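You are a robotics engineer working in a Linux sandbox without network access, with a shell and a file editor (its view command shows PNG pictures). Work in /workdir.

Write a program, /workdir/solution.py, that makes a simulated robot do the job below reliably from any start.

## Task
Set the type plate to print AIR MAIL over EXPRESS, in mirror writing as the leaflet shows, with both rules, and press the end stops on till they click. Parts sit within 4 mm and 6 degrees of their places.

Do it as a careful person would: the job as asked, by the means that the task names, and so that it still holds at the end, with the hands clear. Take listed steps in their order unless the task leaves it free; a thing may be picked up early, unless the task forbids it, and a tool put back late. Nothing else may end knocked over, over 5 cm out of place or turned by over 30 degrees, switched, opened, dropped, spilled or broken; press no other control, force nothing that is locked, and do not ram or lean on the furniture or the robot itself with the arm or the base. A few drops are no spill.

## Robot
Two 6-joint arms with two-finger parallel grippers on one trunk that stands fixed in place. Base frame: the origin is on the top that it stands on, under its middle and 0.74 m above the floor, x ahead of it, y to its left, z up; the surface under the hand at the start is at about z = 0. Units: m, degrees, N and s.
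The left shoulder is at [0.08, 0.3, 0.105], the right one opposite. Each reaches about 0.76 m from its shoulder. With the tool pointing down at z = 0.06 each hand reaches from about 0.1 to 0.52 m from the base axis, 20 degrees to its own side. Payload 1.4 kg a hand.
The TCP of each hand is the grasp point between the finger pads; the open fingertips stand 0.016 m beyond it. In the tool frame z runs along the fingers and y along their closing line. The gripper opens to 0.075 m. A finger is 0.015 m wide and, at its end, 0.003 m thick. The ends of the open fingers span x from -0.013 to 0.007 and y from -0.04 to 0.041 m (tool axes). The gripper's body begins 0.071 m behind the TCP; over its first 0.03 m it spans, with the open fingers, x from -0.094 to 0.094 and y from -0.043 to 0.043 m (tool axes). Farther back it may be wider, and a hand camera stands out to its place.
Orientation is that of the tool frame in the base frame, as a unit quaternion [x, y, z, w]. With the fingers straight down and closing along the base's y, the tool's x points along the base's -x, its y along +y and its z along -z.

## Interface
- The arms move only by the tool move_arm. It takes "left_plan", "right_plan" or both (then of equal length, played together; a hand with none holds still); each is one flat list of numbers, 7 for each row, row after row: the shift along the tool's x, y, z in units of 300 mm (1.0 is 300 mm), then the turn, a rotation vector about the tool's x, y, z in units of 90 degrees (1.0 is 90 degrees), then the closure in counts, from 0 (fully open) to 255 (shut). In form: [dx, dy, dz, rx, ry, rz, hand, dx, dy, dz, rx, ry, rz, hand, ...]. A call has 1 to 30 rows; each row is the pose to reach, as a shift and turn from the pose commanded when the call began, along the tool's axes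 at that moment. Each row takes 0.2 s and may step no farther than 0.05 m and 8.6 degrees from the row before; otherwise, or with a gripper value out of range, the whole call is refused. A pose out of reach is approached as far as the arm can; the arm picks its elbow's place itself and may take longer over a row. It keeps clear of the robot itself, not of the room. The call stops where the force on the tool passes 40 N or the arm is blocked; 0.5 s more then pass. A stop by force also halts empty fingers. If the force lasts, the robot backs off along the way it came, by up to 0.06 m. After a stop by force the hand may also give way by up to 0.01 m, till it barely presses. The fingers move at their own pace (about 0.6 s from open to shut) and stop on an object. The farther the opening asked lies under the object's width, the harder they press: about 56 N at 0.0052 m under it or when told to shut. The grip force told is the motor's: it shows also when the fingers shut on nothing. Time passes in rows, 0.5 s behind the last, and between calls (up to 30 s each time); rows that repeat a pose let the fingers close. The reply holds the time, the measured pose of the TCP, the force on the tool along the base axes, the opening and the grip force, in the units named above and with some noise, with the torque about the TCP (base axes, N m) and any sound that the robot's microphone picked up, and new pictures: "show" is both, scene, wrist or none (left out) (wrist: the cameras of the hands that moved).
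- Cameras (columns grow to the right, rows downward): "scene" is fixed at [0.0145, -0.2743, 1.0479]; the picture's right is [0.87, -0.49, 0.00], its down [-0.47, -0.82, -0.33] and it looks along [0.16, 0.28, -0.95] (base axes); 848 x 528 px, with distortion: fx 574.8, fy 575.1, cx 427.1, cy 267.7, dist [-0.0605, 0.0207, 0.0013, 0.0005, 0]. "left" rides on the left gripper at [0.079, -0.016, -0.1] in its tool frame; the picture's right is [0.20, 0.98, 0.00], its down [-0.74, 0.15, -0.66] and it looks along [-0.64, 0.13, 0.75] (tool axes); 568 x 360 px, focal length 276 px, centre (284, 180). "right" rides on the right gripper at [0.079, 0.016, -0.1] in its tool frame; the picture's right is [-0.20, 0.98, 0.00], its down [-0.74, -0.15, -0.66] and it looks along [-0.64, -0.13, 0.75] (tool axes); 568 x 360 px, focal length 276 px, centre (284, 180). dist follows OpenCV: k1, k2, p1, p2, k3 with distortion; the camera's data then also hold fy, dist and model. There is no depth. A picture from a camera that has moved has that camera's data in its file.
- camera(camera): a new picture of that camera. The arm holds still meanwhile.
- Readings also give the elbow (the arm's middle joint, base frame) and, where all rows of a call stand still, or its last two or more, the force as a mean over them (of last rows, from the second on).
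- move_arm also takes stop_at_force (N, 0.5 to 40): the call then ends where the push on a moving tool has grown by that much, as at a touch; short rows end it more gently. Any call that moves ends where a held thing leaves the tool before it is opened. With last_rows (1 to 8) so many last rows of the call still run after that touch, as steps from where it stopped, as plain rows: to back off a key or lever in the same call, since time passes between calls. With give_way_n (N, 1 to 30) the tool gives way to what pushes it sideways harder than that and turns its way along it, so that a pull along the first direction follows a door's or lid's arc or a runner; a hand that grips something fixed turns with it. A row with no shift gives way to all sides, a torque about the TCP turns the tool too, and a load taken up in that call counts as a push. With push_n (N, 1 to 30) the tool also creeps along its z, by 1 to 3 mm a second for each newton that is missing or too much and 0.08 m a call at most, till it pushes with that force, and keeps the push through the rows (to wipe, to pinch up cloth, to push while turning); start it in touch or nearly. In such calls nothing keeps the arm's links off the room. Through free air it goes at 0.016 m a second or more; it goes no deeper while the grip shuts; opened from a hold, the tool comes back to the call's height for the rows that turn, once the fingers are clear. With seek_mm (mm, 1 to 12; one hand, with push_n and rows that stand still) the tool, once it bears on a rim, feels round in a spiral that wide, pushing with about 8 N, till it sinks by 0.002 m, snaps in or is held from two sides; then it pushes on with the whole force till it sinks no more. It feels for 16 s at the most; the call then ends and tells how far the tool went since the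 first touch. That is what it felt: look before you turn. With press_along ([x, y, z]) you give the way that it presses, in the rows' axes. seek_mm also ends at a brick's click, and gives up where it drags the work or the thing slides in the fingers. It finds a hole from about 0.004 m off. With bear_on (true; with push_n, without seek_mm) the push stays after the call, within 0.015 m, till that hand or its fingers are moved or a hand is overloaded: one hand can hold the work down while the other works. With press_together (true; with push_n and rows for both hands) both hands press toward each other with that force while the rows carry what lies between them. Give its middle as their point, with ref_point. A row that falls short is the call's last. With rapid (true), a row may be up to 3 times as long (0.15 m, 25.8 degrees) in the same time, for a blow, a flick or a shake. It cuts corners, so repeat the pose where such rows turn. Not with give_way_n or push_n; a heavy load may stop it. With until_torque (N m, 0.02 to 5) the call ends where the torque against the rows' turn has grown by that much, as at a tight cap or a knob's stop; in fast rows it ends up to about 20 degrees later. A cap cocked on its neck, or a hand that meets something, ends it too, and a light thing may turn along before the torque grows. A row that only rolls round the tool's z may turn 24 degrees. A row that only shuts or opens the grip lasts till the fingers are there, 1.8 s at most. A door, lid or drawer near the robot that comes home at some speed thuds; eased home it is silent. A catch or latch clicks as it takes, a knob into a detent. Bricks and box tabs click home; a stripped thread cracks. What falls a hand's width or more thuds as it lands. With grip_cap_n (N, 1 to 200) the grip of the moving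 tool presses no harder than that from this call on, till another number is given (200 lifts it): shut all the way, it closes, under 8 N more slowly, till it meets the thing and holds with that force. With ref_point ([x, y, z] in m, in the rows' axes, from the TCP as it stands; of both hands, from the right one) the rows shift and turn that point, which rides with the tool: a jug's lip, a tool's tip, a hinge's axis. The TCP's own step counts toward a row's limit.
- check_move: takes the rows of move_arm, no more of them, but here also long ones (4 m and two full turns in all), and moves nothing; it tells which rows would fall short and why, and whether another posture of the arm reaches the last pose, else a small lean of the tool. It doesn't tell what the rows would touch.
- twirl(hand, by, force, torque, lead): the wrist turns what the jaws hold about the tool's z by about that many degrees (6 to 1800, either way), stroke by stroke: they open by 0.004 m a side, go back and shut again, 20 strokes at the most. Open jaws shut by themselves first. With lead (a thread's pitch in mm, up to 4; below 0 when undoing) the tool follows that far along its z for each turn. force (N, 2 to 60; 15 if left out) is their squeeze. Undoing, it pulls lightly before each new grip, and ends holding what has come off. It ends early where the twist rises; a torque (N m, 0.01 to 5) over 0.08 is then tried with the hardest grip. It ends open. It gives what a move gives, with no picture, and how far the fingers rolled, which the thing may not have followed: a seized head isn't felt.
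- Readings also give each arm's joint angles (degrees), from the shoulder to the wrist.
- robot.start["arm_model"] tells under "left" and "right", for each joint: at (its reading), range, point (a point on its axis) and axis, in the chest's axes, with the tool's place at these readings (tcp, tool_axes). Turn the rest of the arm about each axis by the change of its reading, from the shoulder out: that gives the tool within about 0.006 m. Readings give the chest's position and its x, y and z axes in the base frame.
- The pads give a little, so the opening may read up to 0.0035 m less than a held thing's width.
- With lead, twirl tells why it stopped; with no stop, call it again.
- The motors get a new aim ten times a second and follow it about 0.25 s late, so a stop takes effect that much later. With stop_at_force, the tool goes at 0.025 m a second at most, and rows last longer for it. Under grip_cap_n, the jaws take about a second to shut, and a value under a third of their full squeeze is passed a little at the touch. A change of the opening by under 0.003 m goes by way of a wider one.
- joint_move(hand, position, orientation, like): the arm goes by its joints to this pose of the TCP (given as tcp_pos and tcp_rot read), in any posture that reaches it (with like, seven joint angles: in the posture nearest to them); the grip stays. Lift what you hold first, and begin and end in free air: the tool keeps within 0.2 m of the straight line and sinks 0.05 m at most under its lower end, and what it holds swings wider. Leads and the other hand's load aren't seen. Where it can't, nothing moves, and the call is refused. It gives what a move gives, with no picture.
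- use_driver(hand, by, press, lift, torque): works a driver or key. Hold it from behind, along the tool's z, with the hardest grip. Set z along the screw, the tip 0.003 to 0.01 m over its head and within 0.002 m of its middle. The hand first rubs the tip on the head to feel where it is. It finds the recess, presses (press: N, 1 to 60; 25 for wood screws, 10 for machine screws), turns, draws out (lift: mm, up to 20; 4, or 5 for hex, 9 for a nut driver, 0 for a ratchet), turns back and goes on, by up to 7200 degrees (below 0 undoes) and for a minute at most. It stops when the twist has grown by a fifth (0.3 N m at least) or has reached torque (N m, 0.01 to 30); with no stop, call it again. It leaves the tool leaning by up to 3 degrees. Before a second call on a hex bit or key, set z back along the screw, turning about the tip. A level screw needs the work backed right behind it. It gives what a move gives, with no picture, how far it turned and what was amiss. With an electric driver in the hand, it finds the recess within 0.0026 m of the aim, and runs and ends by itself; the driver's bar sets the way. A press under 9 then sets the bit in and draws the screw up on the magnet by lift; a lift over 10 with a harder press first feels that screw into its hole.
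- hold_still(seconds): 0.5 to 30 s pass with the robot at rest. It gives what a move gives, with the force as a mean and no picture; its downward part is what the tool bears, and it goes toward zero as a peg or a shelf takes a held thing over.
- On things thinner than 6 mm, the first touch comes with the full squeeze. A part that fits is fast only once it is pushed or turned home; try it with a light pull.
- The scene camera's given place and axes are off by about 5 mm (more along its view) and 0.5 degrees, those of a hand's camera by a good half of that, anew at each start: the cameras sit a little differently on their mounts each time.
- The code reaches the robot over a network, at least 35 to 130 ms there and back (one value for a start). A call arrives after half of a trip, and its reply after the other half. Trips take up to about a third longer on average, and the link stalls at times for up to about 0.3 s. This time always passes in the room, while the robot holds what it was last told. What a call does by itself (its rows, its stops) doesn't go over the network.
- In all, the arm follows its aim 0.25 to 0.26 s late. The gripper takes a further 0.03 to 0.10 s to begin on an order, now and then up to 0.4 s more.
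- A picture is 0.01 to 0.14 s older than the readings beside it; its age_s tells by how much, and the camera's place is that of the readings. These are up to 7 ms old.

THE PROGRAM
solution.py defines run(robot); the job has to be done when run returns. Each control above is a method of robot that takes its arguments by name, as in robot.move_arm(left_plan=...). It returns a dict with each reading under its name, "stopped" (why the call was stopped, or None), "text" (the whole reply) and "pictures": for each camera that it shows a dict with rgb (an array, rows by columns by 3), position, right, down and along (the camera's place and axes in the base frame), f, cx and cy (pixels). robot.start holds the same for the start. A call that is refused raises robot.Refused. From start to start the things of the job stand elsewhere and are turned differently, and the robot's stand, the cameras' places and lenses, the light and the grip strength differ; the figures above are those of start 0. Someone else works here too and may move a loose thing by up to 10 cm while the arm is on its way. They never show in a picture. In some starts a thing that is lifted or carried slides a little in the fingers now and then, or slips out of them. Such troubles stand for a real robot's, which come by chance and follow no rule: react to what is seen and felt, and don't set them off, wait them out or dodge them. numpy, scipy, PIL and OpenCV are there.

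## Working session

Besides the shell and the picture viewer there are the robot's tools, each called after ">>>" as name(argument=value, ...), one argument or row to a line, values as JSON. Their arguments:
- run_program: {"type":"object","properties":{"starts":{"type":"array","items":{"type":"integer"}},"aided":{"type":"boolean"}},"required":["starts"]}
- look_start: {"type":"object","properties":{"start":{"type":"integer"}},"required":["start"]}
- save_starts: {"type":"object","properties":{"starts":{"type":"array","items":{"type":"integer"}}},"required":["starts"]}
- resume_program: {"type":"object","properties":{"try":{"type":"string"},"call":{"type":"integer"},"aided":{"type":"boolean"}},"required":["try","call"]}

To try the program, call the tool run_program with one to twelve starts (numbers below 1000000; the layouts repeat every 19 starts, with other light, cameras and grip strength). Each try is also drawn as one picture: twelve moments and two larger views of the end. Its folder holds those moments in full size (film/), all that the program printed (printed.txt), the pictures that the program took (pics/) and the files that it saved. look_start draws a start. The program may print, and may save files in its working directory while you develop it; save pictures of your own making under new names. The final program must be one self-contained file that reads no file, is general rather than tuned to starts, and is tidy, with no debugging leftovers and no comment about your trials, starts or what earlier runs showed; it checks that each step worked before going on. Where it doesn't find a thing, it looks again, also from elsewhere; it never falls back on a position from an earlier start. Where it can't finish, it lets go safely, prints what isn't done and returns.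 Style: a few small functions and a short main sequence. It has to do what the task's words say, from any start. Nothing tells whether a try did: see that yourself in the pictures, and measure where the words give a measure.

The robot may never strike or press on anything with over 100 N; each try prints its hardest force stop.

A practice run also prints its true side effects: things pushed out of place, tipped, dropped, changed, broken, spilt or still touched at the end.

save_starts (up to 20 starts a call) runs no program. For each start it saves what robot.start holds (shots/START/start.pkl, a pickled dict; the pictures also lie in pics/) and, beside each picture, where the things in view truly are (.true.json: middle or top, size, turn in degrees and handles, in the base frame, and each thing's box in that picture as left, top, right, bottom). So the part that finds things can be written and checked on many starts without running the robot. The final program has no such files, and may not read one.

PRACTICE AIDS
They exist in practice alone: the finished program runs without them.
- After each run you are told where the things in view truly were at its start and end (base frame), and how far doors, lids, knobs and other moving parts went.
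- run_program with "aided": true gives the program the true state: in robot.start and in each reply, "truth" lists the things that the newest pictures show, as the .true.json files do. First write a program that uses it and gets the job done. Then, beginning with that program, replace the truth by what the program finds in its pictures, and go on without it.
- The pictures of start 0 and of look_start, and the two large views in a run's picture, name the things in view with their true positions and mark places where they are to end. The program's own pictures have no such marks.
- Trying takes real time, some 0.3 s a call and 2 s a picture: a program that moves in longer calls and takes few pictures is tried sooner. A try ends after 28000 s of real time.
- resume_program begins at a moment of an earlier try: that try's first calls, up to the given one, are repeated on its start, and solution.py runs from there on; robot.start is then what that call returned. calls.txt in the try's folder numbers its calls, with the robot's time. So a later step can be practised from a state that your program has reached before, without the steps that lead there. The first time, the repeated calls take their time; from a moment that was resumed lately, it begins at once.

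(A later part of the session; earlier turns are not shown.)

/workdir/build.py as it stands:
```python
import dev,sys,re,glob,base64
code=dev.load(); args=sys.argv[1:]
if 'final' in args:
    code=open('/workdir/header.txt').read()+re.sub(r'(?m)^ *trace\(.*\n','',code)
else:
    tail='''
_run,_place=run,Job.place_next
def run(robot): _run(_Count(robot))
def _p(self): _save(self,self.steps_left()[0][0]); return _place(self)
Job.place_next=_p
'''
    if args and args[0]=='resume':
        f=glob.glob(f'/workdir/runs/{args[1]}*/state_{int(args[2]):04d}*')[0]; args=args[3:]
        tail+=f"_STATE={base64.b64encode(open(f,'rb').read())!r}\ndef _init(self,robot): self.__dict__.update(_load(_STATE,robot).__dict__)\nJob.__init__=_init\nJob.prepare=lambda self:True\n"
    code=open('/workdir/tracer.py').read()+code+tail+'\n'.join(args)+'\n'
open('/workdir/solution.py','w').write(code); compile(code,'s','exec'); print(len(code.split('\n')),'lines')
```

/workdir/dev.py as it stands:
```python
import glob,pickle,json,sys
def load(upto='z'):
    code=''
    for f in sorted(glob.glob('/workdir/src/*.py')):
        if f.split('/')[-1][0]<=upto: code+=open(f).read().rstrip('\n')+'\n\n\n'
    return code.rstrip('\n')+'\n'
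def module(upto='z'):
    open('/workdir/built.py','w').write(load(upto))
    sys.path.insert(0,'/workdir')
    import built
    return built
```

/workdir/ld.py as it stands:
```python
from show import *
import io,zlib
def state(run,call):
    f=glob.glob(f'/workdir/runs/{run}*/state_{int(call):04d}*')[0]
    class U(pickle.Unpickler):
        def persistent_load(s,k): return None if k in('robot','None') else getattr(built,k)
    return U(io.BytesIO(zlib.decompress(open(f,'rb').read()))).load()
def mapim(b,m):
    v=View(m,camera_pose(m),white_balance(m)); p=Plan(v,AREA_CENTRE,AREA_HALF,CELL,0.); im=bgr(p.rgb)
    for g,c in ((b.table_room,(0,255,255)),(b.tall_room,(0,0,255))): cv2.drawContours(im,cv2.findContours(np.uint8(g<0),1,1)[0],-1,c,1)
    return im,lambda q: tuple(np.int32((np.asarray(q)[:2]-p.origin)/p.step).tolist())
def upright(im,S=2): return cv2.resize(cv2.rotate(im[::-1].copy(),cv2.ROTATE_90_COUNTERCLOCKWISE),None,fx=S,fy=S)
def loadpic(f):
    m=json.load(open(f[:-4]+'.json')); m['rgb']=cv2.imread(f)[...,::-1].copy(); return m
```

```bash
cd /workdir; head -24 runs/064_start400/calls.txt | cut -c1-200; python3 - <<'E'
import cv2,numpy as np
ims=[cv2.imread(f'runs/064_start400/pics/{k}_scene.png') for k in ('000','012','016','017')]
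cv2.imwrite('v/m.png',np.vstack([np.hstack(ims[:2]),np.hstack(ims[2:])]))
E
cat src/g_arm.py; grep -n "def park" -A28 src/j_hand.py; grep -n "def tucked_pose" -B2 -A14 src/*.py
```

```text
1 2.2 s joint_move
2 3.8 s move_arm
3 4.6 s joint_move
4 6.0 s move_arm
5 6.1 s camera
6 8.4 s move_arm
7 11.3 s move_arm
8 12.1 s move_arm
9 14.9 s move_arm
10 15.1 s camera
11 16.6 s camera
12 18.8 s move_arm
13 19.6 s move_arm
14 19.7 s camera
15 21.2 s camera
16 23.1 s camera
17 25.6 s move_arm
18 26.4 s move_arm
19 26.5 s camera
20 27.9 s camera
21 29.5 s camera
22 31.6 s move_arm
23 32.4 s move_arm
24 32.5 s camera
# ---------------------------------------------------------------- one arm

LINK_LOADS = [(1, 1.0, (0, 0, 0.13)), (2, 0.8, (0.12, 0, 0.05)), (3, 0.4, (0.05, 0, 0.02)), (4, 0.35, (0.02, 0, 0)),
              (5, 0.6, (0.08, 0, -0.01))]
PLAY = np.array([0.18, 0.1, 0.1, 0.25, 0.2, 0.2]) * DEG
FRICTION, STICKING = np.array([0.15, 0.35, 0.25, 0.15, 0.2, 0.2]) * DEG, 0.3 * DEG


def gravity_torques(side, joints):
    frames, torques = link_frames(side, joints), np.zeros(6)
    axes = np.array([frame[:3, :3] @ axis for frame, axis in zip(frames, JOINT_AXES)])
    origins = np.array([frame[:3, 3] for frame in frames[:6]])
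    for link, mass, centre in LINK_LOADS:
        lever = apply(frames[link], centre) - origins
        torques += 9.8 * mass * (lever[:, 0] * axes[:, 1] - lever[:, 1] * axes[:, 0]) * (np.arange(6) <= link)
    return torques


class Calibration:
    """Kalman estimate of what lies between an arm's readings and its true pose: stand, joint zeros, sag and play."""

    def __init__(self, side):
        self.side = side
        self.state = np.concatenate([np.zeros(12), np.array([0, 0.05, 0.1, 0.3, 0.2, 0]) * DEG, np.zeros(6)])
        spread = np.concatenate([np.array([9, 9, 5]) * MM, np.array([0.4, 0.4, 0.8, 1.2, 1.5, 1.5, 3, 1.5, 2.5]) * DEG,
                                 np.array([0, 0.12, 0.15, 0.4, 0.4, 0]) * DEG, PLAY])
        self.covariance = self.prior = np.diag(spread ** 2)

    def bend(self, joints, state):
        return state[6:12] + state[12:18] * gravity_torques(self.side, joints) + state[18:]

    def tool(self, joints, state=None):
        """The true pose of the tool at these readings."""
        state = self.state if state is None else state
        return twist(state[:6]) @ forward(self.side, joints + self.bend(joints, state))

    def joints(self, tools):
        """The readings at which the tool truly has this pose, or these poses."""
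        joints = inverse(self.side, inv(twist(self.state[:6])) @ tools)
        typical = np.median(joints.reshape(-1, 6), 0)
        return joints - self.bend(typical - self.state[6:12], self.state)

    def moved(self, change):
        """The play is taken up anew as the joints move."""
        keep = np.concatenate([np.ones(18), np.full(6, np.exp(-0.1 - np.abs(change).max() / (12 * DEG)))])
        self.state, self.covariance = self.state * keep, self.covariance * np.outer(keep, keep)
        self.covariance[18:, 18:] += np.diag(PLAY ** 2 * (1 - keep[18:] ** 2))

    def slopes(self, joints, frame):
        """How a thing seen at this pose would seem to move with each number of the state."""
        held = inv(self.tool(joints)) @ frame
        steps = np.eye(len(self.state)) * 1e-5
        return np.array([untwist(inv(frame) @ self.tool(joints, self.state + step) @ held) for step in steps]).T / 1e-5

    def spread(self, joints, frame):
        slopes = self.slopes(joints, frame)
        return np.sqrt(np.diag(slopes @ self.covariance @ slopes.T))

    def learn(self, joints, fit, known, spread):
        """Learn from the fit of a thing whose pose is known within the spread, unless the two are at odds."""
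        slopes, miss = self.slopes(joints, fit.frame), untwist(inv(fit.frame) @ known)
        noise = np.linalg.inv(fit.information + np.eye(6)) + np.diag(np.square(spread))
        total = np.linalg.inv(slopes @ self.covariance @ slopes.T + noise)
        if miss @ total @ miss > 30:
            return False
        gain = self.covariance @ slopes.T @ total
        self.state = self.state + gain @ miss
        self.covariance = self.covariance - gain @ slopes @ self.covariance
        return True


class Arm:
    """Moves one arm between true poses and keeps its latest readings and picture."""

    def __init__(self, robot, name):
        self.robot, self.name, self.side = robot, name, SIDES[name]
        self.calibration = Calibration(self.side)
        self.gains = white_balance(robot.start["pictures"][name])
        self.mount = camera_mount(self.side)
        self.joints, self.closure, self.adrift = None, 0, True
        self.sag, self.friction = np.zeros(6), FRICTION
        self.note(robot.start)
        self.command = forward(self.side, self.joints)
        self.measure_mount()

    def note(self, reply):
        self.reply, self.picture = reply, reply["pictures"].get(self.name)
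        if self.picture:
            read = camera_pose(self.picture) @ inv(camera_mount(self.side))
        else:
            read = pose(Rotation.from_quat(self.read("tcp_rot")).as_matrix(), self.read("tcp_pos"))
        joints = inverse(self.side, read)
        if self.joints is not None:
            self.calibration.moved(joints - self.joints)
        self.joints = joints

    def read(self, quantity):
        return self.reply[f"{self.name}_{quantity}"]

    @property
    def tool(self):
        return self.calibration.tool(self.joints)

    def view(self):
        if not self.picture:
            self.picture = self.robot.camera(camera=self.name)["pictures"][self.name]
        tool = self.tool
        hand = [apply(tool, body) for body in hand_bodies(self.read("opening"))]
        return View(self.picture, tool @ self.mount, self.gains).without(hand, 3)

    def measure_mount(self):
        """Find the camera's place on the hand from the open fingers in its picture."""
        nominal = camera_mount(self.side)
        fit = fit_edges(View(self.picture, nominal, self.gains), open_finger_edges, np.eye(4),
                        [0.003] * 3 + [0.004] * 3, (14, 10, 6, 4, 2.5))
        if fit.share > 0.6:
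            self.mount = inv(fit.frame) @ nominal

    def anchor(self):
        """Make the commanded pose known by an absolute move; only in free air."""
        target = forward(self.side, np.clip(self.joints, JOINT_LOW, JOINT_HIGH))
        self.note(self.robot.joint_move(hand=self.name, position=target[:3, 3].tolist(), like=list(self.read("joint angles")),
                                        orientation=Rotation.from_matrix(target[:3, :3]).as_quat().tolist()))
        self.command, self.adrift = target, False

    def command_for(self, target, start):
        """The pose to command for a true pose, allowing for sag and for the friction on the way from these joint angles."""
        joints = self.calibration.joints(target)
        lag = self.sag + self.friction * np.tanh((joints - start) / STICKING)
        return forward(self.side, np.clip(joints + lag, JOINT_LOW, JOINT_HIGH))

    def plan(self, commands):
        """The robot's rows for these commanded poses; a long turn goes on past half a circle."""
        rows = [np.zeros(7)]
        for command in commands:
            way, rotation = np.split(untwist(inv(self.command) @ command), 2)
            rotation = min(rotation / (np.pi / 2), rotation / (np.pi / 2) - 4 * unit(rotation),
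                           key=lambda choice: np.linalg.norm(choice - rows[-1][3:6]))
            rows.append(np.r_[way / 0.3, rotation, self.closure])
        return {f"{self.name}_plan": np.ravel(rows[1:]).tolist()}

    def send(self, commands, step=30 * MM, rest=0, look=False, **options):
        """Go through these commanded poses in short rows; False if the arm was stopped."""
        poses = [self.command]
        for command in commands:
            start, way = poses[-1], untwist(inv(poses[-1]) @ command)
            count = int(max(np.linalg.norm(way[:3]) / step, np.linalg.norm(way[3:]) / (7.5 * DEG))) + 1
            poses += [blend(start, command, (k + 1) / count) for k in range(count)]
        poses = poses[1:] + poses[-1:] * rest
        while poses:
            batch, poses = poses[:30], poses[30:]
            self.note(self.robot.move_arm(**self.plan(batch), show="wrist" if look and not poses else "none", **options))
            self.command = batch[-1]
            halted = bool(self.reply["stopped"]) or "out of reach" in self.reply["text"]
            if halted or "push_n" in options:
                trace("stopped", self, self.reply["stopped"], self.read("wrist_force"))
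                self.command, self.adrift = forward(self.side, self.joints), True
            if halted:
                return False
        return True

    def move(self, *targets, **options):
        """Go through these true poses, and learn from how far the joints then trail; False if the arm was stopped."""
        starts = [self.joints] + [self.calibration.joints(target) for target in targets[:-1]]
        if not self.send([self.command_for(*pair) for pair in zip(targets, starts)], **options):
            return False
        way = np.tanh((self.joints - starts[-1]) / STICKING)
        trail = inverse(self.side, self.command) - self.joints
        surprise = np.clip(trail - self.sag - self.friction * way, -0.6 * DEG, 0.6 * DEG)
        self.sag, self.friction = self.sag + 0.35 * surprise, np.maximum(self.friction + 0.05 * surprise * way, 0)
        return True

    def falls_short(self, *targets):
        """For each of these true poses in turn, whether the robot says that it would not get there."""
        text = self.robot.check_move(**self.plan([self.command_for(target, self.joints) for target in targets]))["text"]
        rows = re.findall(r"\d+", "".join(re.findall(r"fall short: rows?([\d, ]+)", text)))
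        return [str(row + 1) in rows for row in range(len(targets))]

    def rise(self, height, **options):
        return self.send([raised(self.command, height)], **options)

    def open_to(self, opening):
        """Set the opening for the moves that follow."""
        self.closure = int(round(255 * np.clip(1 - opening / FULL_OPENING, 0, 1)))

    def grip(self, opening, **options):
        self.open_to(opening)
        return self.send([], rest=3, **options)
53:    def park(self):
54-        """Draw the hand in toward the arm's axis and swing it outward; after meeting something, less far."""
55-        if self.parked:
56-            return
57-        swing = max(polar(self.side, self.tool)[0] * self.side, -50 * DEG)
58-        self.travel(tucked_pose(self.side, swing * self.side), look=False)
59-        try:
60-            self.travel(tucked_pose(self.side, parking_swing(self, self.bench, self.widest)), look=False)
61-        except Setback:
62-            self.widest = max(self.joints[0] * self.side - 20 * DEG, 0)
63-            raise
64-        self.parked = True
65-
66-    def look_at(self, point, height, aside=0.0, back=0.0):
67-        """Take a steep look at a point, if that is within reach."""
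68-        cost, tool = plan_look(self, self.bench, point, height, aside, back)
69-        if cost < 3:
70-            self.travel(tool)
71-        return cost < 3
72-
73-    def reaches(self, tool):
74-        """Whether the hand gets down to this pose without meeting the robot, with a little to spare."""
75-        nearer = shift(*unit((arm_root(self.side) - tool[:3, 3]) * [1, 1, 0]) * 4 * MM) @ tool
76-        return not any(self.falls_short(*plan_path(self, self.bench, drawn_back(tool, HOVER))[::-3][::-1], tool, nearer)[-3:])
77-
78-    def take_plate(self, fit):
79-        """Correct the arm's calibration, or else the map, by a fit of the plate, and keep the plate as this hand sees it."""
80-        trace("plate", self, fit.hits, fit.share, fit.least_share, untwist(inv(self.bench.plate) @ fit.frame))
81-        if fit.hits < 16 or fit.share < (0.4 if fit.hits > 60 else 0.5) or fit.least_share < 0.3:
src/i_plan.py-335-
src/i_plan.py-336-
src/i_plan.py:337:def tucked_pose(side, swing):
src/i_plan.py-338-    return from_polar(side, [swing, 0.225, 0.14, 0, 0, -25 * DEG, 0])
src/i_plan.py-339-
src/i_plan.py-340-
src/i_plan.py-341-def parking_swing(arm, bench, widest):
src/i_plan.py-342-    """How far the tucked arm can swing outward before it nears a board or wall."""
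src/i_plan.py-343-    swings = arm.side * np.arange(0, widest + DEG, 5 * DEG)
src/i_plan.py-344-    tools = np.array([tucked_pose(arm.side, swing) for swing in swings])
src/i_plan.py-345-    room = board_room(bench, *arm_balls(arm.side, tools, inverse(arm.side, tools)))
src/i_plan.py-346-    return swings[max(0, np.cumprod(room > 50 * MM).sum() - 1)]
```

View /workdir/v/m.png

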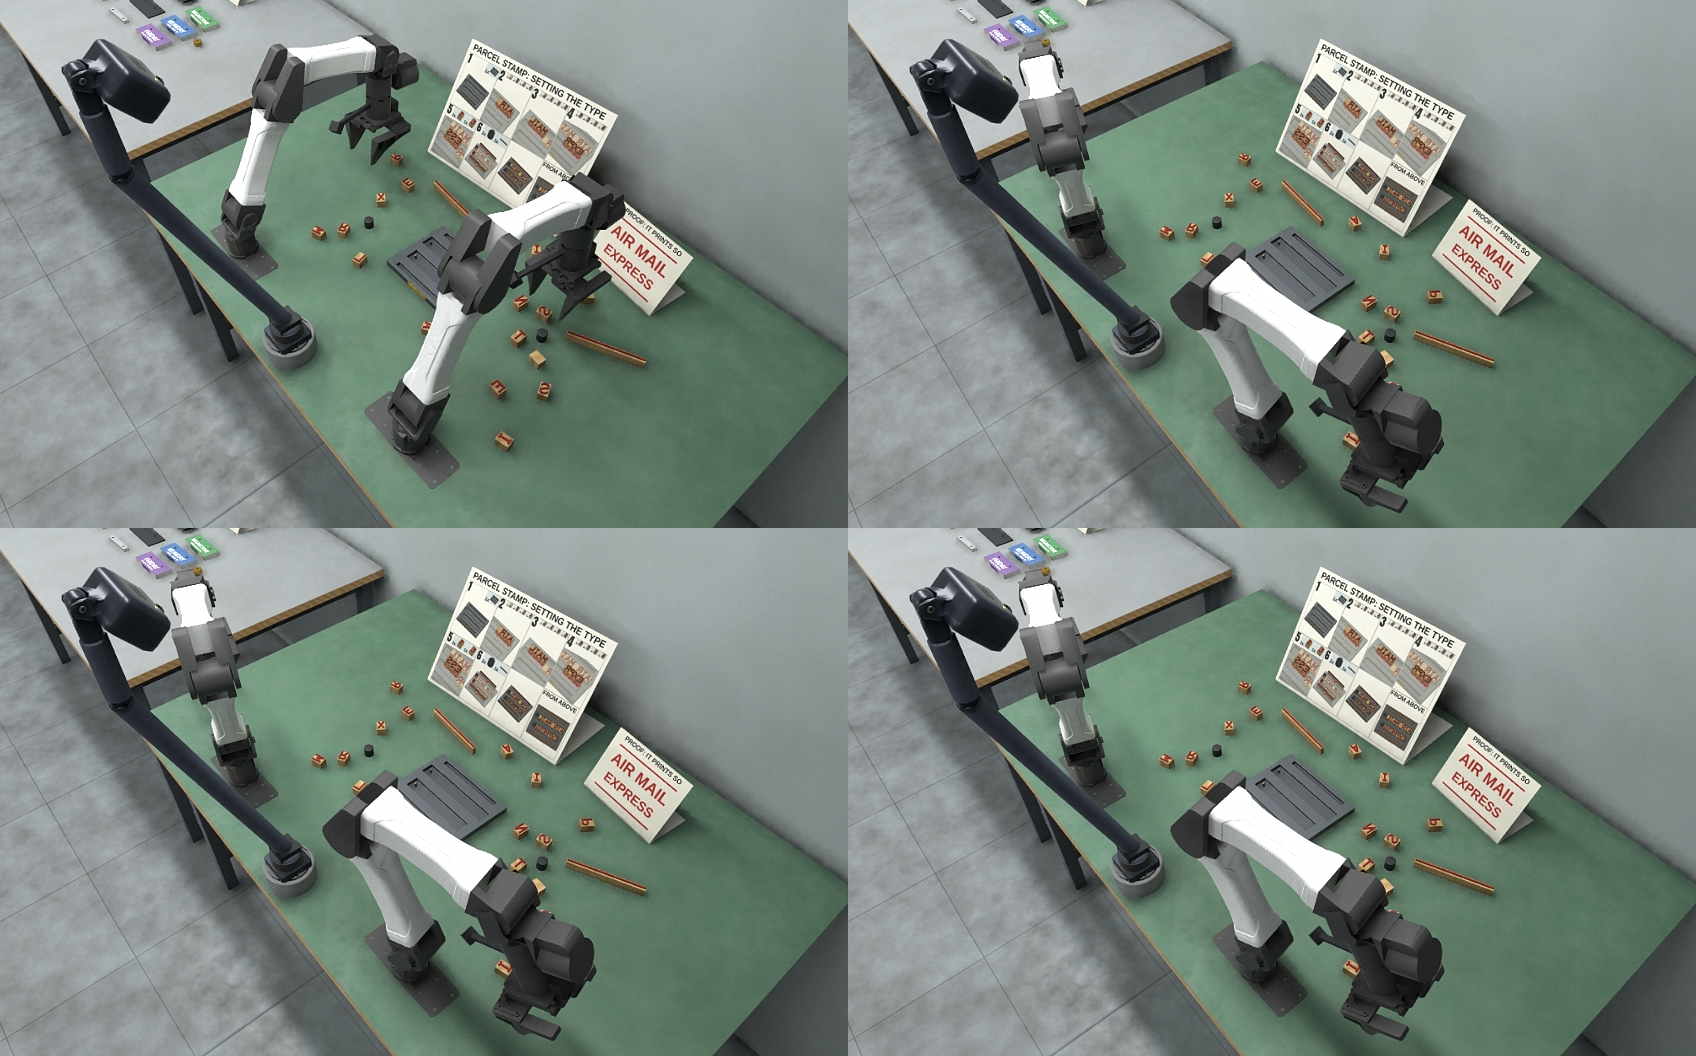

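```bash
cd /workdir; cat show.py | head -30; cat src/b_kin.py; grep -n "def from_polar" -B14 -A14 src/*.py; grep -n "def arm_bodies" -A22 src/*.py; grep -n "def arm_balls" -A26 src/i_plan.py; sed -n 1,66p src/j_hand.py; ls shots | tr '\n' ' '; cat runs/064_start400/pics/012_scene.json
```

```text
from u import *
import cv2
_B=dev.module('z')
from built import *
import built
built.trace=lambda *a:None
U=np.r_[[1/MM]*3,[1/DEG]*3]
def rdir(n): return glob.glob(f'/workdir/runs/{n}*')[0]
def LOG(n):
    d=rdir(n); f=open(d+'/log.pkl','rb'); L=[]
    while True:
        try: L.append(pickle.load(f))
        except Exception: break
    if isinstance(L[0],list): return L[0]
    idx={}
    for j in sorted(glob.glob(d+'/pics/*.json')):
        if 'true' in j: continue
        m=json.load(open(j))
        if 'position' in m: idx[tuple(np.round(list(m['position'])+list(m['right'])+[m.get('age_s',0)],4))]=j[:-5]+'.png'
    for e in L:
        if e.get('pic'): p=e['pic']; e['file']=idx.get(tuple(np.round(list(p['position'])+list(p['right'])+[p.get('age_s',0)],4)))
    return L
def pic(e):
    if 'rgb' in e['pic']: return e['pic']
    return dict(e['pic'],rgb=cv2.imread(e['file'])[...,::-1])
def vw(e): T=e['tool']; return View(pic(e),T@e['mount'],e['gains']).without([apply(T,b) for b in hand_bodies(e['opening'])],3)
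def draw(v,F,E,im,S,reach=2):
    e,n,t,f=find_edges(v,F,E,reach); p=v.project(apply(F,e[:,:3]))
    for a,b,nn,ff in zip(p,t,n,f): cv2.circle(im,tuple(np.round((a+.5)*S-.5).astype(int).tolist()),2 if S>2 else 1,(0,255,0) if ff and abs((a-b)@nn)<.9 else (255,0,255),-1)
def bench_of(e):
# ---------------------------------------------------------------- arm kinematics

SIDES = {"left": 1, "right": -1}
TOOL_AXES = np.array([[0.0, 0, 1], [0, 1, 0], [-1, 0, 0]])
UPPER_ARM, FOREARM, WRIST_LINK = 0.264, np.array([0.245, 0, 0.06]), 0.074
TOOL_OFFSET = np.array([0.1663, 0, -0.044])
JOINT_AXES = np.eye(3)[[2, 1, 1, 1, 2, 0]]
JOINT_LOW = np.radians([-145, -85, -72, -86, -85, -115])
JOINT_HIGH = np.radians([145, 115, 82, 86, 85, 115])


def arm_root(side):
    return np.array([0.06, 0.3 * side, 0.105])


def link_frames(side, joints):
    """Frames of the six links, then that of the TCP."""
    offsets = [arm_root(side), (0.02, 0, 0), (0, 0, UPPER_ARM), FOREARM, (WRIST_LINK, 0, 0), (0, 0, 0)]
    frames = [np.eye(4)]
    for offset, axis, angle in zip(offsets, JOINT_AXES, joints):
        frames.append(frames[-1] @ pose(turn(axis * angle), offset))
    return frames[1:] + [frames[-1] @ pose(TOOL_AXES, TOOL_OFFSET)]


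def forward(side, joints):
    return link_frames(side, joints)[-1]


def inverse(side, tools):
    """Elbow-up joint angles for one tool pose or a stack of them; the elbow is straight where it is too far."""
    axes = tools[..., :3, :3] @ TOOL_AXES.T
    wrist = tools[..., :3, 3] - axes @ TOOL_OFFSET - arm_root(side)
    swing = np.arctan2(wrist[..., 1], wrist[..., 0])
    cos, sin = np.cos(swing)[..., None], np.sin(swing)[..., None]
    ahead = cos * axes[..., 0, :] + sin * axes[..., 1, :]
    across = cos * axes[..., 1, :] - sin * axes[..., 0, :]
    pitch = np.arctan2(-axes[..., 2, 0], ahead[..., 0])
    out = np.hypot(wrist[..., 0], wrist[..., 1]) - 0.02 - WRIST_LINK * np.cos(pitch)
    up = wrist[..., 2] + WRIST_LINK * np.sin(pitch)
    forearm = np.linalg.norm(FOREARM)
    bend = np.arccos(np.clip((out ** 2 + up ** 2 - UPPER_ARM ** 2 - forearm ** 2) / (2 * UPPER_ARM * forearm), -1, 1))
    shoulder = np.arctan2(out, up) - np.arctan2(forearm * np.sin(bend), UPPER_ARM + forearm * np.cos(bend))
    elbow = bend - np.arctan2(FOREARM[0], FOREARM[2])
    return np.stack([swing, shoulder, elbow, pitch - shoulder - elbow, np.arcsin(np.clip(across[..., 0], -1, 1)),
                     np.arctan2(-across[..., 2], across[..., 1])], -1)


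def joint_room(joints):
    """Angle left to the nearest joint limit; negative beyond it."""
    return np.minimum(joints - JOINT_LOW, JOINT_HIGH - joints).min(-1)


def tool_pose(place, heading, lean=0.0, roll=0.0):
    """Fingers down with the camera looking toward heading, leant forward and then rolled sideways."""
    return pose(turn(UP * heading) @ turn((0, -lean, 0)) @ turn((roll, 0, 0)) @ np.diag([-1.0, 1, -1]), place)
src/i_plan.py-278-    room = np.minimum(bench.room(points, part).min(0), box_distance(points[0], part.frame, part.shape.hull)).min(-1)
src/i_plan.py-279-    cost = cost[:, None] + 6 * squeeze(room, 16 * MM) + grip_cost(arm, bench, stroke[::3], grip, in_plate=True).max(0)
src/i_plan.py-280-    way, rake = np.unravel_index(cost.argmin(), cost.shape)
src/i_plan.py-281-    return cost.min(), rakes[way, rake], ways[way] + RAKE_GAP * unit(ways[way]), path[-1, way]
src/i_plan.py-282-
src/i_plan.py-283-
src/i_plan.py-284-def polar(side, tool):
src/i_plan.py-285-    """A tool pose as swing, radius, height, heading against the swing, and tilt."""
src/i_plan.py-286-    out = tool[:3, 3] - arm_root(side)
src/i_plan.py-287-    swing, heading = np.arctan2(out[1], out[0]), yaw_of(tool @ np.diag([-1.0, 1, -1, 1]))
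src/i_plan.py-288-    tilt = turn_vector(turn(-UP * heading) @ tool[:3, :3] @ np.diag([-1.0, 1, -1]))
src/i_plan.py-289-    return np.array([swing, np.hypot(*out[:2]), tool[2, 3], wrap(heading - swing), *tilt])
src/i_plan.py-290-
src/i_plan.py-291-
src/i_plan.py:292:def from_polar(side, numbers):
src/i_plan.py-293-    swing, radius, height, heading = numbers[:4]
src/i_plan.py-294-    place = arm_root(side) * [1, 1, 0] + [radius * np.cos(swing), radius * np.sin(swing), height]
src/i_plan.py-295-    return pose(turn(UP * (swing + heading)) @ turn(numbers[4:]) @ np.diag([-1.0, 1, -1]), place)
src/i_plan.py-296-
src/i_plan.py-297-
src/i_plan.py-298-def follow(arm, route):
src/i_plan.py-299-    """Closely spaced poses along a route that is given in polar numbers, raised where the load would swing low."""
src/i_plan.py-300-    poses = []
src/i_plan.py-301-    for a, b in zip(route, route[1:]):
src/i_plan.py-302-        change = b - a
src/i_plan.py-303-        length = np.linalg.norm(change[:3] * [max(a[1], b[1]), 1, 1])
src/i_plan.py-304-        count = int(max(length / (29 * MM), np.linalg.norm([change[0] + change[3], *change[4:]]) / (7.2 * DEG))) + 1
src/i_plan.py-305-        poses += [from_polar(arm.side, a + change * (k + 1) / count) for k in range(count)]
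src/i_plan.py-306-    poses = np.array(poses)
src/d_shapes.py:210:def arm_bodies(side, joints):
src/d_shapes.py-211-    """Rough convex hulls round the links of an arm."""
src/d_shapes.py-212-    frames = link_frames(side, joints)
src/d_shapes.py-213-    spine = [arm_root(side) - 0.08 * UP, frames[1][:3, 3], frames[2][:3, 3], apply(frames[2], (0.05, 0, 0.055)),
src/d_shapes.py-214-             frames[3][:3, 3], frames[4][:3, 3], apply(frames[5], (0.07, 0, 0))]
src/d_shapes.py-215-    knob = np.vstack([box(0.028, 0.028, -0.028, 0.028), 0.048 * np.eye(3), -0.048 * np.eye(3)])
src/d_shapes.py-216-    hand = hand_bodies(FULL_OPENING) + [CAMERA_HULL]
src/d_shapes.py-217-    return [np.vstack([knob + a, knob + b]) for a, b in zip(spine, spine[1:])] + [apply(frames[6], h) for h in hand]
101:def arm_balls(side, tools, joints):
102-    """Middles and radii of balls round the hand, the wrist's motor and the forearm."""
103-    swing, pitch = joints[..., 0], joints[..., 1:4].sum(-1)
104-    outward = np.stack([np.cos(swing) * np.sin(pitch), np.sin(swing) * np.sin(pitch), np.cos(pitch)], -1)
105-    wrist = apply(tools, -(TOOL_OFFSET @ TOOL_AXES)[None])
106-    forearm = wrist + (arm_root(side) - wrist) * [[0.2, 0.2, 0], [0.4, 0.4, 0]]
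107-    points = np.concatenate([apply(tools, HAND_POINTS), wrist + 0.06 * outward[..., None, :], forearm], -2)
108-    return points, np.append(HAND_RADII, [0.04] * 3)
109-
110-
111-def board_room(bench, points, radii):
112-    """Distance of some balls from the boards, which lean backward."""
113-    return (map_value(bench.tall_room, points) + BOARD_SLOPE * points[..., 2] - radii).min(-1)
114-
115-
116-def post_distances(side, points):
117-    """Distances from the arm's own axis, from the trunk and, less some room, from the other arm's axis."""
118-    posts = (arm_root(side), 0), (np.zeros(3), 0), (arm_root(-side), 30 * MM)
119-    return np.min([np.linalg.norm((points - post)[..., :2], axis=-1) - more for post, more in posts], 0)
120-
121-
122-def pose_cost(arm, bench, tools, board_comfort=30 * MM, edge_cost=1.5):
123-    """How near a stack of tool poses comes to the joints' limits, the robot itself, the boards and the table's edge."""
124-    joints = arm.calibration.joints(tools)
125-    cost = np.where(joint_room(joints) < 1.5 * DEG, 1e3, 3 * squeeze(joint_room(joints), 16 * DEG))
126-    posts = post_distances(arm.side, apply(tools, POST_POINTS * [1, -arm.side, 1])) - POST_DISTANCES
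127-    points, radii = arm_balls(arm.side, tools, joints)
# ---------------------------------------------------------------- looking, picking and setting

TRAVEL_HEIGHT = 75 * MM
NUDGES = np.array([[0, 0], [0, 0], [0, 0.7], [0, -0.7], [0, 0], [-1, 0], [1, 0], [-1, 1], [1, -1], [-1, -1], [1, 1]]) * MM
PLATE_LOOKS = [(0.11, 0, 0.04), (0.09, 35 * DEG, 0.04), (0.08, -35 * DEG, 0.04), (0.13, 15 * DEG, 0.08), (0.1, -15 * DEG, 0)]
EXACT = np.array([0.3 * MM] * 3 + [0.1 * DEG] * 3)


class Setback(Exception):
    """A step has not worked; the job goes on from a fresh look."""


class Hopeless(Exception):
    """A step cannot be done."""


def between_pads(seen, planned):
    """Pose of a part in the tool frame once the pads have centred and squared it."""
    change = untwist(seen @ inv(planned))
    frame = pose(turn(change[3:] * [0, 1, 0]) @ planned[:3, :3], seen[:3, 3])
    frame[1, 3] = planned[1, 3]
    return frame


class Setter(Arm):
    """An arm that looks at, picks, carries and sets parts."""

    def __init__(self, robot, name, bench):
        super().__init__(robot, name)
        self.bench, self.widest = bench, 75 * DEG
        self.parked = self.calibrated = False
        self.held = self.hold = self.grasp = self.width = self.plate = None

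    @property
    def holding(self):
        return self.read("opening") > min(self.width, 2 * self.held.shape.half.min()) - 5 * MM

    def check(self, fine, trouble):
        if not fine:
            raise Setback(trouble)

    def lift(self):
        if self.tool[2, 3] < TRAVEL_HEIGHT - 10 * MM:
            self.rise(TRAVEL_HEIGHT + 5 * MM - self.tool[2, 3], step=10 * MM)
        if self.adrift:
            self.anchor()

    def travel(self, goal, look=True):
        self.parked = False
        self.lift()
        self.check(self.move(*plan_path(self, self.bench, goal), rest=2 * look, look=look), "the way is blocked")

    def park(self):
        """Draw the hand in toward the arm's axis and swing it outward; after meeting something, less far."""
        if self.parked:
            return
        swing = max(polar(self.side, self.tool)[0] * self.side, -50 * DEG)
        self.travel(tucked_pose(self.side, swing * self.side), look=False)
        try:
            self.travel(tucked_pose(self.side, parking_swing(self, self.bench, self.widest)), look=False)
        except Setback:
            self.widest = max(self.joints[0] * self.side - 20 * DEG, 0)
            raise
        self.parked = True

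    def look_at(self, point, height, aside=0.0, back=0.0):
0 1 10 1000 11 12 123456 13 14 15 16 17 18 19 2 20 25 3 30 33 35 37 4 5 5003 54 56 6 7 73 77777 8 9 {"position": [-0.2761, -0.7474, 1.1117], "right": [0.7609, -0.6488, 0.0], "down": [-0.4908, -0.5756, -0.6541], "along": [0.4244, 0.4977, -0.7564], "f": 668.2, "cx": 427.1, "cy": 267.7, "fy": 668.6, "dist": [-0.0605, 0.0207, 0.0013, 0.0005, 0], "model": "radial", "age_s": 0.064}
```

```bash
cd /workdir; python3 fin2.py 064; cat fin2.py; du -sh runs; df -h . | tail -1
```

```text
from ld import *
ims=[]
for pat in sys.argv[1:]:
  for d in sorted(glob.glob(f'runs/{pat}*')):
    P=sorted(glob.glob(d+'/pics/*.png'),key=lambda p:int(p.split('/')[-1].split('_')[0])); W=[p for p in P if 'scene' not in p][-1]; S=[p for p in P if 'scene' in p][-1]
    a=cv2.imread(W)[:260,40:530]; m=loadpic(S)
    v=View(m,camera_pose(m),white_balance(m)); F=find_plate(v,AREA_CENTRE,.55)[0]
    g=np.stack(np.meshgrid(np.linspace(-.14,.14,300),np.linspace(.12,-.12,260),[.025]),-1)[:,:,0]
    b=bgr(sample(np.float32(m['rgb']),v.project(apply(F,g)))*1.2)
    im=np.hstack([bgr(a[...,::-1]*1.25),b]); cv2.putText(im,d.split('/')[-1],(5,15),0,.5,(0,255,255)); ims.append(im)
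mont(ims,'v/m.png',2)
12G	runs
/dev/vda        252G   13G   69G  16% /
```

View /workdir/v/m.png

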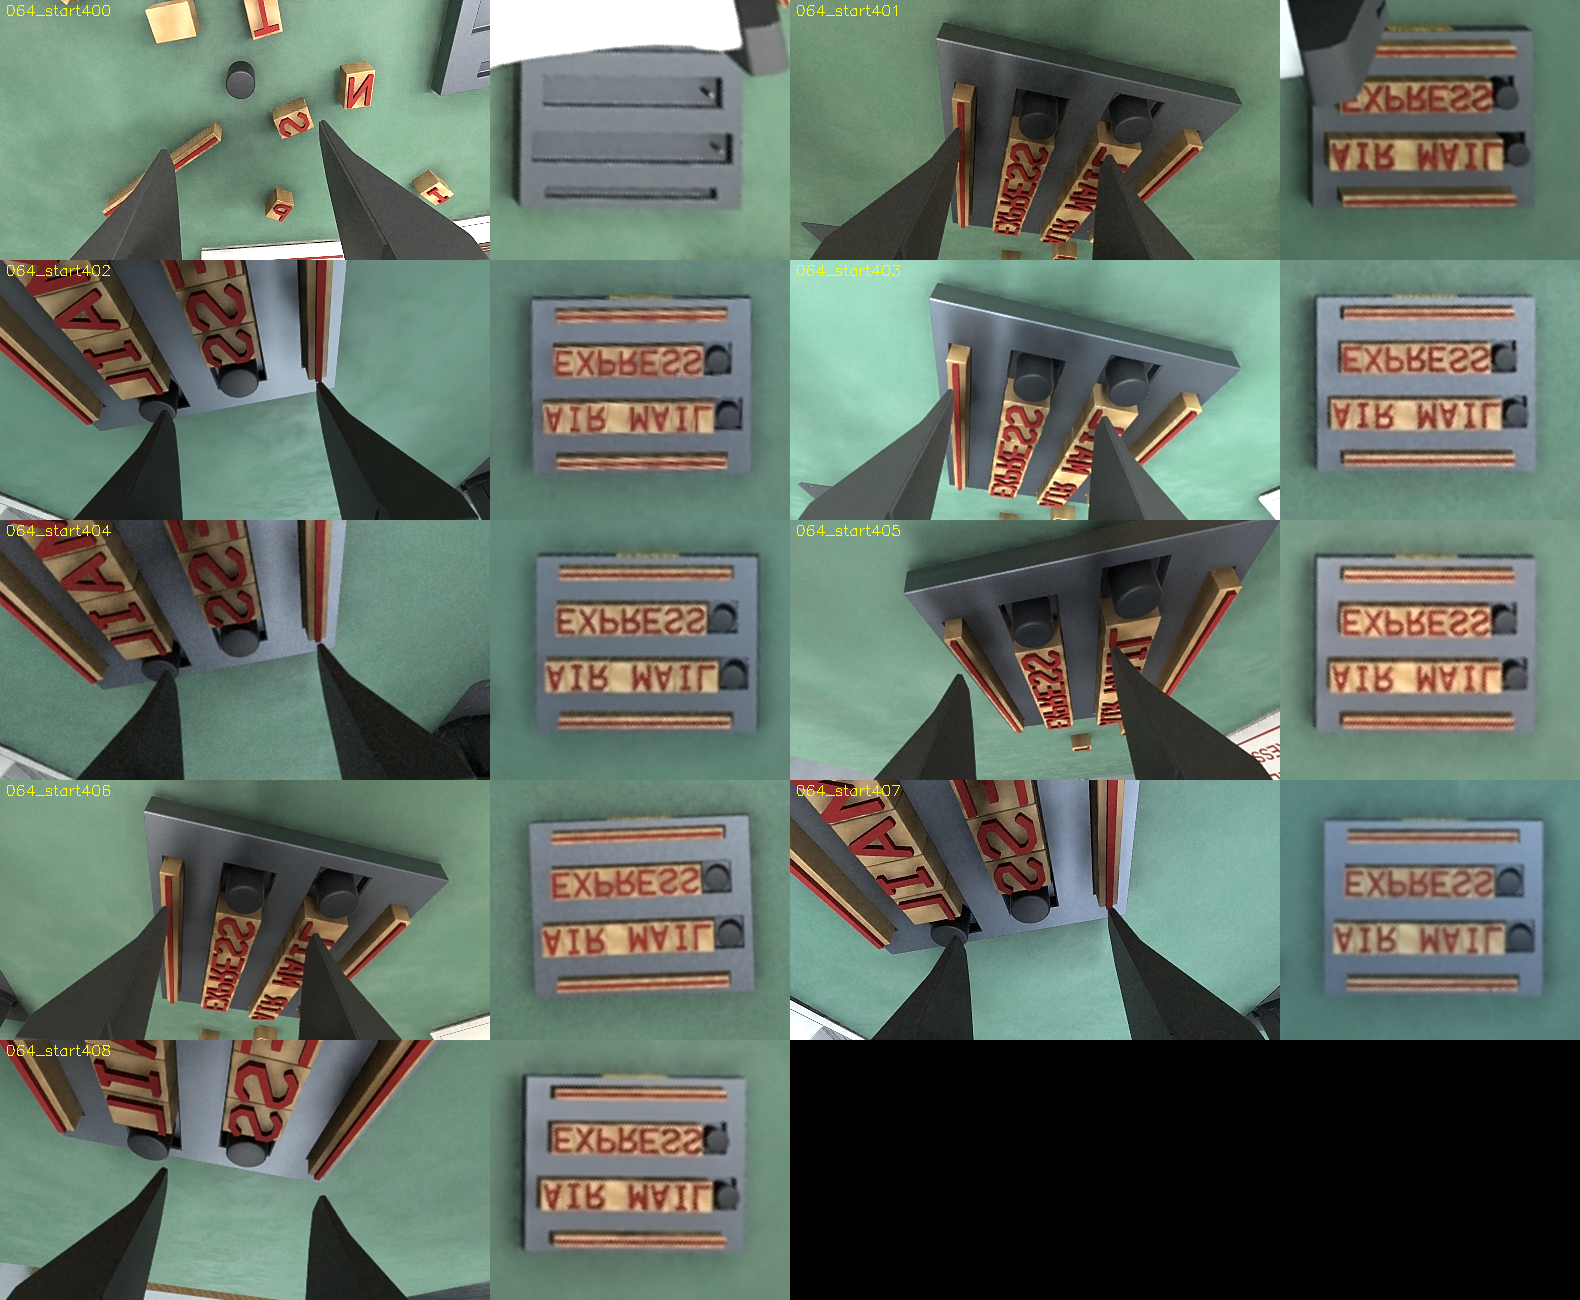

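```bash
cd /workdir; python3 build.py >/dev/null; cat > occ.py <<'E'
from ld import *
seen={}
for d in sorted(glob.glob('runs/*_start*'))+sorted(glob.glob('shots/*')):
    s=int(d.split('start')[-1].split('/')[-1])
    f=glob.glob(d+'/pics/000_scene.json')
    if f and s not in seen:
        m=json.load(open(f[0]))
        if d.startswith('shots') or os.path.exists(d+'/calls.txt'): seen[s]=f[0]
plates={}
for s in range(19):
    t=json.load(open(glob.glob(f'shots/{s}/**/*scene.true.json',recursive=True)[0]))
    if s==0: print(json.dumps(t)[:700])
    plates[s]=t
pickle.dump((seen,plates),open('occ.pkl','wb'))
for s in sorted(seen,key=lambda s:(s%19,s)):
    m=json.load(open(seen[s])); print(s%19,s,np.round(m['position'],2),round(m['f']))
E
python3 occ.py | cut -c1-800 | pr -2 -t -w 110 | head -70
```

```text
{"time_s": 0.0, "things": [{"name": "type plate", "cen 9 313 [ 0.06 -0.03  1.09] 527
0 0 [ 0.01 -0.27  1.05] 575			       9 408 [ 0.1  -0.14  1.07] 485
0 19 [-0.07 -0.2   1.41] 668			       10 10 [ 0.07 -0.03  1.03] 625
0 114 [ 0.05 -0.18  1.08] 668			       10 105 [-0.06  0.    0.99] 633
0 209 [ 0.07 -0.06  1.1 ] 668			       10 200 [-0.03 -0.04  1.	] 655
0 304 [0.09 0.11 1.09] 507			       10 314 [0.06 0.06 1.03] 554
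1 1 [0.14 0.08 1.09] 576			       10 77777 [0.13 0.03 1.05] 563
1 20 [ 0.1  -0.57  0.95] 514			       11 11 [ 0.14 -0.53  1.37] 668
1 115 [0.07 0.21 1.04] 631			       11 30 [ 0.25 -0.26  1.08] 623
1 305 [0.16 0.25 1.05] 629			       11 201 [ 0.26 -0.47  1.4 ] 668
1 400 [-0.28 -0.75  1.11] 668			       11 315 [ 0.2  -0.43  1.4 ] 668
2 2 [-0.01  0.96  1.03] 668			       12 12 [-0.01 -0.1   1.05] 560
2 116 [0.05 0.12 1.1 ] 542			       12 202 [0.06 0.03 1.08] 668
2 306 [0.02 0.16 1.09] 566			       12 316 [ 0.   -0.02  1.06] 668
2 401 [-0.14 -0.42  0.93] 668			       12 1000 [-0.04  0.01  1.04] 668
3 3 [0.06 0.14 1.03] 443			       13 13 [ 0.12 -0.19  1.14] 614
3 117 [0.13 0.12 1.05] 430			       13 108 [-0.06 -0.39  1.43] 566
3 307 [ 0.05 -0.14  1.06] 644			       13 203 [0.01 0.43 0.91] 596
3 402 [-0.04 -0.06  1.4 ] 668			       13 317 [-0.   -0.5   1.42] 534
4 4 [-0.07 -0.31  1.39] 668			       13 123456 [ 0.11 -0.15  1.14] 585
4 118 [0.06 0.06 1.1 ] 514			       14 14 [ 0.24 -0.4   1.08] 668
4 308 [0.07 0.1	 1.09] 500			       14 33 [ 0.33 -0.39  1.1 ] 555
4 403 [ 0.07 -0.25  1.07] 529			       14 204 [ 0.06 -0.12  1.06] 506
5 5 [0.02 0.23 1.06] 601			       14 318 [ 0.34 -0.39  1.1 ] 546
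5 309 [0.02 0.23 1.06] 598			       15 15 [ 0.1  -0.09  1.16] 494
5 404 [-0.1   0.23  1.4 ] 668			       15 205 [ 0.02 -0.3   1.14] 512
6 6 [ 0.12 -0.31  1.14] 540			       15 319 [-0.05 -0.07  1.48] 668
6 25 [ 0.09 -0.25  1.14] 534			       16 16 [-0.26 -0.27  0.71] 564
6 120 [ 0.16 -0.55  1.1 ] 568			       16 35 [ 0.41 -0.29  1.07] 639
6 310 [ 0.11 -0.55  1.09] 594			       16 54 [ 0.47 -0.22  1.09] 542
6 405 [ 0.27 -0.77  1.4 ] 626			       16 73 [ 0.42 -0.31  1.06] 650
6 5003 [ 0.2  -0.61  1.09] 494			       16 130 [ 0.4  -0.3   1.07] 627
7 7 [0.08 0.14 1.03] 639			       16 206 [ 0.51 -0.16  1.1 ] 422
7 102 [0.18 0.08 1.07] 618			       16 320 [ 0.5  -0.29  1.07] 496
7 311 [0.15 0.05 1.07] 608			       17 17 [0.17 0.16 1.11] 668
7 406 [0.07 0.06 1.04] 628			       17 207 [-0.05 -0.07  1.07] 612
8 8 [0.17 0.07 1.06] 427			       17 321 [-0.08  0.06  1.43] 668
8 103 [0.2  0.25 1.01] 513			       18 18 [ 0.39 -0.41  1.07] 437
8 312 [0.09 0.16 1.02] 514			       18 37 [ 0.82 -0.8   0.66] 579
8 407 [0.13 0.06 1.05] 509			       18 56 [ 0.22 -0.52  1.39] 668
9 9 [0.08 0.05 1.11] 566			       18 208 [ 0.39 -0.59  1.38] 625
9 104 [0.11 0.02 1.11] 523			       18 322 [ 0.39 -0.63  1.36] 630
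```

>>> save_starts(
  starts=[2000,2001,2002,2003,2004,2005,2006,2007,2008,2009,2010,2011,2012,2013,2014,2015,2016,2017,2018,2019],
)

```text
shots/2000: start.pkl, pics/000_scene.true.json, pics/000_right.true.json, pics/000_left.true.json
shots/2001: start.pkl, pics/000_scene.true.json, pics/000_right.true.json, pics/000_left.true.json
shots/2002: start.pkl, pics/000_scene.true.json, pics/000_right.true.json, pics/000_left.true.json
shots/2003: start.pkl, pics/000_scene.true.json, pics/000_right.true.json, pics/000_left.true.json
shots/2004: start.pkl, pics/000_scene.true.json, pics/000_right.true.json, pics/000_left.true.json
shots/2005: start.pkl, pics/000_scene.true.json, pics/000_right.true.json, pics/000_left.true.json
shots/2006: start.pkl, pics/000_scene.true.json, pics/000_right.true.json, pics/000_left.true.json
shots/2007: start.pkl, pics/000_scene.true.json, pics/000_right.true.json, pics/000_left.true.json
shots/2008: start.pkl, pics/000_scene.true.json, pics/000_right.true.json, pics/000_left.true.json
shots/2009: start.pkl, pics/000_scene.true.json, pics/000_right.true.json, pics/000_left.true.json
shots/2010: start.pkl, pics/000_scene.true.json, pics/000_right.true.json, pics/000_left.true.json
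shots/2011: start.pkl, pics/000_scene.true.json, pics/000_right.true.json, pics/000_left.true.json
shots/2012: start.pkl, pics/000_scene.true.json, pics/000_right.true.json, pics/000_left.true.json
shots/2013: start.pkl, pics/000_scene.true.json, pics/000_right.true.json, pics/000_left.true.json
shots/2014: start.pkl, pics/000_scene.true.json, pics/000_right.true.json, pics/000_left.true.json
shots/2015: start.pkl, pics/000_scene.true.json, pics/000_right.true.json, pics/000_left.true.json
shots/2016: start.pkl, pics/000_scene.true.json, pics/000_right.true.json, pics/000_left.true.json
shots/2017: start.pkl, pics/000_scene.true.json, pics/000_right.true.json, pics/000_left.true.json
shots/2018: start.pkl, pics/000_scene.true.json, pics/000_right.true.json, pics/000_left.true.json
shots/2019: start.pkl, pics/000_scene.true.json, pics/000_right.true.json, pics/000_left.true.json
```

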